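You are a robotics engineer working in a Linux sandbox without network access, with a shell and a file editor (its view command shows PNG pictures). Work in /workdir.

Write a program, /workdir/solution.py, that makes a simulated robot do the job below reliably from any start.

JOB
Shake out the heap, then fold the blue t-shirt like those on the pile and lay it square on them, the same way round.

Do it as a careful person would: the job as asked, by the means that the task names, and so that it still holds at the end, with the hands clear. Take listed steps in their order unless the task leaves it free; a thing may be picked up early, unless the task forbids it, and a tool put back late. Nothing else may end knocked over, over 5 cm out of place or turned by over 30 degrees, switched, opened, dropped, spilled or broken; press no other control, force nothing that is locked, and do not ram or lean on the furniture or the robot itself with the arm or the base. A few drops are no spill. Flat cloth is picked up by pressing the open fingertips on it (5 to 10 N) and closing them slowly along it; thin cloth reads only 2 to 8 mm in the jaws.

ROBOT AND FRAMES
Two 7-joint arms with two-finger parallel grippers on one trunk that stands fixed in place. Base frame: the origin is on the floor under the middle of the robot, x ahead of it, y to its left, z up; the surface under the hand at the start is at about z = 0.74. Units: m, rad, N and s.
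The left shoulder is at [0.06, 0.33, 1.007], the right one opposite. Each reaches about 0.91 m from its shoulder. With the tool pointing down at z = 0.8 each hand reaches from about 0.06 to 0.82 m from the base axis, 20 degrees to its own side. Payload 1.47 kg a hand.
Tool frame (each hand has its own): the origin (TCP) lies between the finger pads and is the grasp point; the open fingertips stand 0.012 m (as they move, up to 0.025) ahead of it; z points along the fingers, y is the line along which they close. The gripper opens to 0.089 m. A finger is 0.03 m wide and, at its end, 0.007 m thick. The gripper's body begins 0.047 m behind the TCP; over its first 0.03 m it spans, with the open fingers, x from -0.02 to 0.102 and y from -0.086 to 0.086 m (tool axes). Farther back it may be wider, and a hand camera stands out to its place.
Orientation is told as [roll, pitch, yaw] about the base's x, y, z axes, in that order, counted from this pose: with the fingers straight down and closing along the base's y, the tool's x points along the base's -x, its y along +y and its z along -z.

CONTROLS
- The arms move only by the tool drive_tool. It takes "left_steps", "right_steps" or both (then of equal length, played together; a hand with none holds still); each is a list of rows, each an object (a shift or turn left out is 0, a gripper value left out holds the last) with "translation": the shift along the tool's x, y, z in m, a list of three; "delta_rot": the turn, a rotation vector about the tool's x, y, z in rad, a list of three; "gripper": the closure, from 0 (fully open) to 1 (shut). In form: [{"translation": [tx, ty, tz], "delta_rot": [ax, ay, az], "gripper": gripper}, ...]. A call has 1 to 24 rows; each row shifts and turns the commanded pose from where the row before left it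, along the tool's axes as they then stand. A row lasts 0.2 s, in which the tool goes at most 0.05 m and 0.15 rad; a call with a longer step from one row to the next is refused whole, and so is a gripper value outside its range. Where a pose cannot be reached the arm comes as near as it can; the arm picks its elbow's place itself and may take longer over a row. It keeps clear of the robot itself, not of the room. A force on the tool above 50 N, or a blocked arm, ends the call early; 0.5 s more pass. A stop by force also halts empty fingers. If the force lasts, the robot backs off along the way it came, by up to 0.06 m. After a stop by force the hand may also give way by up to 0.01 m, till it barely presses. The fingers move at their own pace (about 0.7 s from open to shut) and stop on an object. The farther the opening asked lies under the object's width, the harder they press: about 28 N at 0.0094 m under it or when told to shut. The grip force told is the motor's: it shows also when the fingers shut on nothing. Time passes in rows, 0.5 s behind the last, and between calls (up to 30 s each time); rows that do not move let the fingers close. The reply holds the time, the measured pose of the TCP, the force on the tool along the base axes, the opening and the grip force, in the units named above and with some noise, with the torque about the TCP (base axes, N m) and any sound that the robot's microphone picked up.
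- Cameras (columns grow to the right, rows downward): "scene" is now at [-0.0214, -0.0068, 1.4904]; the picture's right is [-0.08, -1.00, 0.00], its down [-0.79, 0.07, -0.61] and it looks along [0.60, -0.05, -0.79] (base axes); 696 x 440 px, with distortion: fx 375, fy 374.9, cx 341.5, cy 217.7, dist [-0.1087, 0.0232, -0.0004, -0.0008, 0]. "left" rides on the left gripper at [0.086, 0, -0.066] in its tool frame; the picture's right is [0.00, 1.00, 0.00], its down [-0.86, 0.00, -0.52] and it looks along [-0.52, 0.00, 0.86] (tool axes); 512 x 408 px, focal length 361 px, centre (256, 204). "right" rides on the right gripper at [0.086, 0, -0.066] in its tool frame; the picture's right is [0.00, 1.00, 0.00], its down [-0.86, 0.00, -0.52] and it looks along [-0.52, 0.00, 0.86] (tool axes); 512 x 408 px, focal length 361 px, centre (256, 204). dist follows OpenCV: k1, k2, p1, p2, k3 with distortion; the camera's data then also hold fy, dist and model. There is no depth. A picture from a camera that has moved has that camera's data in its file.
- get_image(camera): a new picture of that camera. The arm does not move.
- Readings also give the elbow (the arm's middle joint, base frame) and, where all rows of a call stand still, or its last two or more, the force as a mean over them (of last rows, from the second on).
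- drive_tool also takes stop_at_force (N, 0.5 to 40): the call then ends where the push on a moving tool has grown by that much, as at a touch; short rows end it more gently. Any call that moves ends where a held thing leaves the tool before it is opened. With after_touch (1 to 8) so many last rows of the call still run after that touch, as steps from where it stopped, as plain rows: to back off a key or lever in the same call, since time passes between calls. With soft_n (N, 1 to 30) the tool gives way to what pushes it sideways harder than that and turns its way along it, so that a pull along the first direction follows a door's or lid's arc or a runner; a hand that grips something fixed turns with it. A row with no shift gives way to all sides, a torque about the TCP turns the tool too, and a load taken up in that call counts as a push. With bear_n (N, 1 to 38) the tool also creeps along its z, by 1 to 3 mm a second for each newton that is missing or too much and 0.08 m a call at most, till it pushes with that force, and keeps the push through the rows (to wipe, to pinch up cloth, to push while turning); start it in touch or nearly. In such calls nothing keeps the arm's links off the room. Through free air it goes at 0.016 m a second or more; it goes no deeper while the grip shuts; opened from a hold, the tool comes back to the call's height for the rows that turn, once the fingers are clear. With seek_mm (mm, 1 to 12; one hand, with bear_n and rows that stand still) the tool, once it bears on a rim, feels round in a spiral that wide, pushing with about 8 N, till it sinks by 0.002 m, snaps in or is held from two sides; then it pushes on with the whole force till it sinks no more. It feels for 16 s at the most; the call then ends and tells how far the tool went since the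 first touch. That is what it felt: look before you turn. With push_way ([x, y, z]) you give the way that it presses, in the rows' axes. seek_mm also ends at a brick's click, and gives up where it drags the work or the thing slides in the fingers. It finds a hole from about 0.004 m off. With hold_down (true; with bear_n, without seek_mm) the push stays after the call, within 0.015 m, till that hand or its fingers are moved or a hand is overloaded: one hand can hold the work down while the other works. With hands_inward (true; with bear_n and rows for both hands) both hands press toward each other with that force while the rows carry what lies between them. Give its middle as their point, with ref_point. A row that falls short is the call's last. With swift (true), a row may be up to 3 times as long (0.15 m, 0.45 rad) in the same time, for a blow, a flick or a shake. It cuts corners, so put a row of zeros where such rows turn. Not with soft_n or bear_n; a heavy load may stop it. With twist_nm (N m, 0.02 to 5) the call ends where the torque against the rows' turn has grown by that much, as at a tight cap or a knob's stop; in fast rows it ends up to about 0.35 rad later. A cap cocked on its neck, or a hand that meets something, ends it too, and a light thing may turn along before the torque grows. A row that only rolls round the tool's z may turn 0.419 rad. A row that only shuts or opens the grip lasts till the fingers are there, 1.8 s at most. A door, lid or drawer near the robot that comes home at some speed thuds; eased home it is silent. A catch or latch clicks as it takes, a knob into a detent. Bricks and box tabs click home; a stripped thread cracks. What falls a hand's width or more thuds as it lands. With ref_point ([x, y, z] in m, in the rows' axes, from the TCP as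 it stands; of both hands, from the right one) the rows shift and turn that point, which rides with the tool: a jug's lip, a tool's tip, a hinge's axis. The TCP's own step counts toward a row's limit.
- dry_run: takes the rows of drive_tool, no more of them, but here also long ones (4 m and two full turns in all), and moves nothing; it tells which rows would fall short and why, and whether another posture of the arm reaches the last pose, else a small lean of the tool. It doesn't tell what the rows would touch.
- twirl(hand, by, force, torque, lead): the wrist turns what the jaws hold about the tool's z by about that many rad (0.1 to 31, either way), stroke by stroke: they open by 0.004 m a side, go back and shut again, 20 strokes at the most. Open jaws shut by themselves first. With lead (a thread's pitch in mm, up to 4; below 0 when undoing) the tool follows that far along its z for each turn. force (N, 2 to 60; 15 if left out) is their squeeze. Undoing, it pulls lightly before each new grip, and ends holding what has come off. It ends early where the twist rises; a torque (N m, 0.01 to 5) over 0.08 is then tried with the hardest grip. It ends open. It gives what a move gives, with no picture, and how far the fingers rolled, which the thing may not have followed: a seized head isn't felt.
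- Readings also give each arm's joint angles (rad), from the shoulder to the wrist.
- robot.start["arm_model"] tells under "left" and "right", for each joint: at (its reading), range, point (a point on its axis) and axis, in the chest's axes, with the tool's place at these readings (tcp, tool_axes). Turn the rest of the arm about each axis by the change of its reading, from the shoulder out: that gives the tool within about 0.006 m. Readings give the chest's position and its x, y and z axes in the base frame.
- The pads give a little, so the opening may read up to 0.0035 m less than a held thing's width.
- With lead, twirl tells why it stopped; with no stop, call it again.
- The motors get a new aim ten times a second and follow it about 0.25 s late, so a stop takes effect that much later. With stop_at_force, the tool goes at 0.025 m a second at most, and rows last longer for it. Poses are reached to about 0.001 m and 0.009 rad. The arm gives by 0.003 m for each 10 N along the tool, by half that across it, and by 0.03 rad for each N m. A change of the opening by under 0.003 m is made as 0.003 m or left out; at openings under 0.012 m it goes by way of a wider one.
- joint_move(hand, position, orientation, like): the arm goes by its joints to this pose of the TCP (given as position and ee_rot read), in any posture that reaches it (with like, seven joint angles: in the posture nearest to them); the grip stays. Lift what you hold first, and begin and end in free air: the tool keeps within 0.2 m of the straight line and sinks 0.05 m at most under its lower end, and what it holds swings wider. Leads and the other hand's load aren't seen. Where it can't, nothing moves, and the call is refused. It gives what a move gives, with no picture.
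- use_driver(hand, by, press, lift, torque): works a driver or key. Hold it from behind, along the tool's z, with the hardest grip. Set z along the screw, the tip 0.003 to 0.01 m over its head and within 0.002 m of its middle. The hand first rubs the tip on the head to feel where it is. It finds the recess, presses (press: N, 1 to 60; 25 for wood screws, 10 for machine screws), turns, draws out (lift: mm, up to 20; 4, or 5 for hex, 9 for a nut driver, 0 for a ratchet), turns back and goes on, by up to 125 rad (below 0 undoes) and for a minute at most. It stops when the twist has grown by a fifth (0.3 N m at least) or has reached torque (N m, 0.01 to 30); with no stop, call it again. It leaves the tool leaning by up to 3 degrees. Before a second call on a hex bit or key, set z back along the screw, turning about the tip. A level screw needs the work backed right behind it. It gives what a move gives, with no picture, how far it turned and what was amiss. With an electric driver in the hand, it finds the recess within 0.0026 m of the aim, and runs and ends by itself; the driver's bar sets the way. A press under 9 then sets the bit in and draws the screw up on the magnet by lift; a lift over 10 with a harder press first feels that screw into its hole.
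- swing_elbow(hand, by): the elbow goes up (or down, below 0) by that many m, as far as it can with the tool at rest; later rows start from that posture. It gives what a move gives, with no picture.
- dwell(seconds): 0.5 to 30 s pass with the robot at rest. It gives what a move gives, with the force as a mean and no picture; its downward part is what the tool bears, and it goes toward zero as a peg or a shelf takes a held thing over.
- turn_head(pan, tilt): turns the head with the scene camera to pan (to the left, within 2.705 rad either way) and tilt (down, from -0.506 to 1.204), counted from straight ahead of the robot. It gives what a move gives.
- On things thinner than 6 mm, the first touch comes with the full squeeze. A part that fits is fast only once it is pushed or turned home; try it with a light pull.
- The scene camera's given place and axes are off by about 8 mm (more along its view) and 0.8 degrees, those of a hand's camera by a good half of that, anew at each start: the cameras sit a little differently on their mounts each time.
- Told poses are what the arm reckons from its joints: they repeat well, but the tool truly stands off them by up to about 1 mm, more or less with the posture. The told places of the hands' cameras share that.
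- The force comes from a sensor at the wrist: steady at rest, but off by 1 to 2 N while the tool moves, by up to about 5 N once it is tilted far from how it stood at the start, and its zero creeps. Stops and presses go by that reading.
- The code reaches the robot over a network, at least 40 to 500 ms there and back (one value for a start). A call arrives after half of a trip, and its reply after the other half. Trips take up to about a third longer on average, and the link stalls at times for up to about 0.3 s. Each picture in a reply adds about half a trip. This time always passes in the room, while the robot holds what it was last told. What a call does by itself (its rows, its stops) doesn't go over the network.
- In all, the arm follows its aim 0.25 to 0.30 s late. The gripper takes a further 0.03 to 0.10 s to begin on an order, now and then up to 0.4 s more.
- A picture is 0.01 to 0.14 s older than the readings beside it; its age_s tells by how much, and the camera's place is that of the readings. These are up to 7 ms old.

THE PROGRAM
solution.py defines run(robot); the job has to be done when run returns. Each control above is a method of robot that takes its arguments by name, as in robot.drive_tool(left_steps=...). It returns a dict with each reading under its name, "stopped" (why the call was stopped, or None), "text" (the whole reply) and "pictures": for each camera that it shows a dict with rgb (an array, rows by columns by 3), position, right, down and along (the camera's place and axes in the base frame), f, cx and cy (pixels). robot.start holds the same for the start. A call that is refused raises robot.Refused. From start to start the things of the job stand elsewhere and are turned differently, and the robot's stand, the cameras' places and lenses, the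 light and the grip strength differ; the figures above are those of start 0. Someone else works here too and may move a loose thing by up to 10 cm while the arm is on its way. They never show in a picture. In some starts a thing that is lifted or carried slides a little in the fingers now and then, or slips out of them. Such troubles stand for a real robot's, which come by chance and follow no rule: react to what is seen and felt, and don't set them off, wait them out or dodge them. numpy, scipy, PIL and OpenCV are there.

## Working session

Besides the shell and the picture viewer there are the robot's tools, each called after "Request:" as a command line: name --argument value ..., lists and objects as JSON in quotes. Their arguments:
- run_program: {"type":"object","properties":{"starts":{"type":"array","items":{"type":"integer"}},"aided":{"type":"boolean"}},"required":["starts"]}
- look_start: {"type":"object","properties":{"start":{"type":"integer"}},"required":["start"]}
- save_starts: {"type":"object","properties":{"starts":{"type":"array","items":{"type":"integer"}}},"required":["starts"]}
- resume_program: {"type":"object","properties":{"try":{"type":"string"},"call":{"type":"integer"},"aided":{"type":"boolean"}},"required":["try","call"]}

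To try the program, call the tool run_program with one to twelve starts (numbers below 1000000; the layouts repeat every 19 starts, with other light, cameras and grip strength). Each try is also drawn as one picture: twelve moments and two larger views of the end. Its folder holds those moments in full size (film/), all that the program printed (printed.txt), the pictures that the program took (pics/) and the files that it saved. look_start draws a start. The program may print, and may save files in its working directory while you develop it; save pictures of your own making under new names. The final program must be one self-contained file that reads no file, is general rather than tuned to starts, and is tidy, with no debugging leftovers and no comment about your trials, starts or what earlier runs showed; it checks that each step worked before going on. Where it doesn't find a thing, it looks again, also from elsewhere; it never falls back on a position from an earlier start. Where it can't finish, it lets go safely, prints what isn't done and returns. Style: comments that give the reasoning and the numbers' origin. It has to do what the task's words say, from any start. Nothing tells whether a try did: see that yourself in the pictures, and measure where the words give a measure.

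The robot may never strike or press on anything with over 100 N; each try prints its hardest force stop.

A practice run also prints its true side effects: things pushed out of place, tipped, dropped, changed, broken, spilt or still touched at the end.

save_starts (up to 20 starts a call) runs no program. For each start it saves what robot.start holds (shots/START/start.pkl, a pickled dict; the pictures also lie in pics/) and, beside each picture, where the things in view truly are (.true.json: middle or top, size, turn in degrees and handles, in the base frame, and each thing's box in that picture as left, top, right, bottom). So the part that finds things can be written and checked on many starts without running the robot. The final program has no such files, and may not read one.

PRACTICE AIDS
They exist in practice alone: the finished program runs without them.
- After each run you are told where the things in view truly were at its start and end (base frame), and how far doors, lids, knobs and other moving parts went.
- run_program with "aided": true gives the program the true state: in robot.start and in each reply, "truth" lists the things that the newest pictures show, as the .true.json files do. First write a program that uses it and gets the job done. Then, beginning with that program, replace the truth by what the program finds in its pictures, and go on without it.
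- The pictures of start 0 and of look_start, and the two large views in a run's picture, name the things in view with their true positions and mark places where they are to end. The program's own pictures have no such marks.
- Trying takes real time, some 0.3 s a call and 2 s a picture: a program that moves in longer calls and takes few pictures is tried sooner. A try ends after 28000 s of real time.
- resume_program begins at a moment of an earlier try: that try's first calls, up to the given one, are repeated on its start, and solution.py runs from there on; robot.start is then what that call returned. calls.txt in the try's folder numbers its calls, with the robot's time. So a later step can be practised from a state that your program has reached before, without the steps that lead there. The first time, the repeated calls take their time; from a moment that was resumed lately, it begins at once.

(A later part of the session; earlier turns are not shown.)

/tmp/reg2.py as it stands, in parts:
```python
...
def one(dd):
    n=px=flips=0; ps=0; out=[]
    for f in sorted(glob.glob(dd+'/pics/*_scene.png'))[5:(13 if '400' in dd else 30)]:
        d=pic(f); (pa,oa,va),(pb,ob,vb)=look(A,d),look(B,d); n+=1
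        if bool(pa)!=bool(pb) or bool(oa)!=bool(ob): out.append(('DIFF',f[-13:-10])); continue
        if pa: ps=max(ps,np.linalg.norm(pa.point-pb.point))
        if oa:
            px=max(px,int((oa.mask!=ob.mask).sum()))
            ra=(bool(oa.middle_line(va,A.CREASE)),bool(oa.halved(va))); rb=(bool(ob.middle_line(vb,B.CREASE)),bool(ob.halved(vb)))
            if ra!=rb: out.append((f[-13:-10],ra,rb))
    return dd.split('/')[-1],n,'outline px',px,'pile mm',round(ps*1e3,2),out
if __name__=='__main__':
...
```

```bash
cd /workdir; sed -i 's/bool(oa.halved(va))/bool(oa.halved(va)[0])/; s/bool(ob.halved(vb))/bool(ob.halved(vb)[0])/; s/            if ra!=rb: out/            flips+=rb[1]\n            if ra!=rb: out/; s/round(ps\*1e3,2),out/round(ps*1e3,2),"halved seen",flips,out/' /tmp/reg2.py; OMP_NUM_THREADS=1 timeout 330 python3 /tmp/reg2.py
```

```text
038_start304 8 outline px 0 pile mm 0.0 halved seen 1 []
038_start306 13 outline px 0 pile mm 0.0 halved seen 4 []
038_start309 13 outline px 0 pile mm 0.01 halved seen 4 []
038_start310 13 outline px 0 pile mm 0.02 halved seen 4 []
038_start311 13 outline px 0 pile mm 0.0 halved seen 4 []
038_start312 8 outline px 0 pile mm 0.01 halved seen 1 []
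038_start313 8 outline px 0 pile mm 0.0 halved seen 1 []
038_start315 13 outline px 0 pile mm 0.01 halved seen 4 []
038_start316 8 outline px 0 pile mm 0.01 halved seen 1 []
038_start318 8 outline px 0 pile mm 0.0 halved seen 1 []
038_start320 8 outline px 0 pile mm 0.0 halved seen 1 []
038_start321 8 outline px 0 pile mm 0.0 halved seen 1 []
039_start399 8 outline px 0 pile mm 0.01 halved seen 1 []
039_start400 8 outline px 0 pile mm 0.0 halved seen 0 [('076', (False, False), (True, False)), ('095', (False, False), (True, False))]
039_start402 8 outline px 0 pile mm 0.0 halved seen 1 []
039_start403 8 outline px 0 pile mm 0.03 halved seen 1 []
039_start408 8 outline px 0 pile mm 0.01 halved seen 1 []
039_start409 8 outline px 0 pile mm 0.0 halved seen 1 []
039_start410 13 outline px 0 pile mm 0.0 halved seen 4 []
039_start412 8 outline px 0 pile mm 0.01 halved seen 1 []
039_start413 8 outline px 0 pile mm 0.01 halved seen 1 []
039_start414 13 outline px 0 pile mm 0.0 halved seen 4 []
039_start416 8 outline px 0 pile mm 0.0 halved seen 1 []
039_start417 8 outline px 0 pile mm 0.01 halved seen 1 []
```

```bash
cd /workdir; cp cand.py solution.py; python3 -c "import solution; print(callable(solution.run))"; diff solution_038.py solution.py
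```

```text
True
302,303c302,306
<     """Under any light the cloth has some 1.65 times the table's share of blue; cut halfway."""
<     return colour[..., 2] > 1.3 * colour[..., 0] + 0.02
---
>     """Under any light the cloth has some 1.65 times the table's share of blue; cut halfway.
> 
>     Overexposed white can have that share too, but it has more red than the table, and the cloth far less.
>     """
>     return (colour[..., 2] > 1.3 * colour[..., 0] + 0.02) & (colour[..., 0] < 1.1)
```

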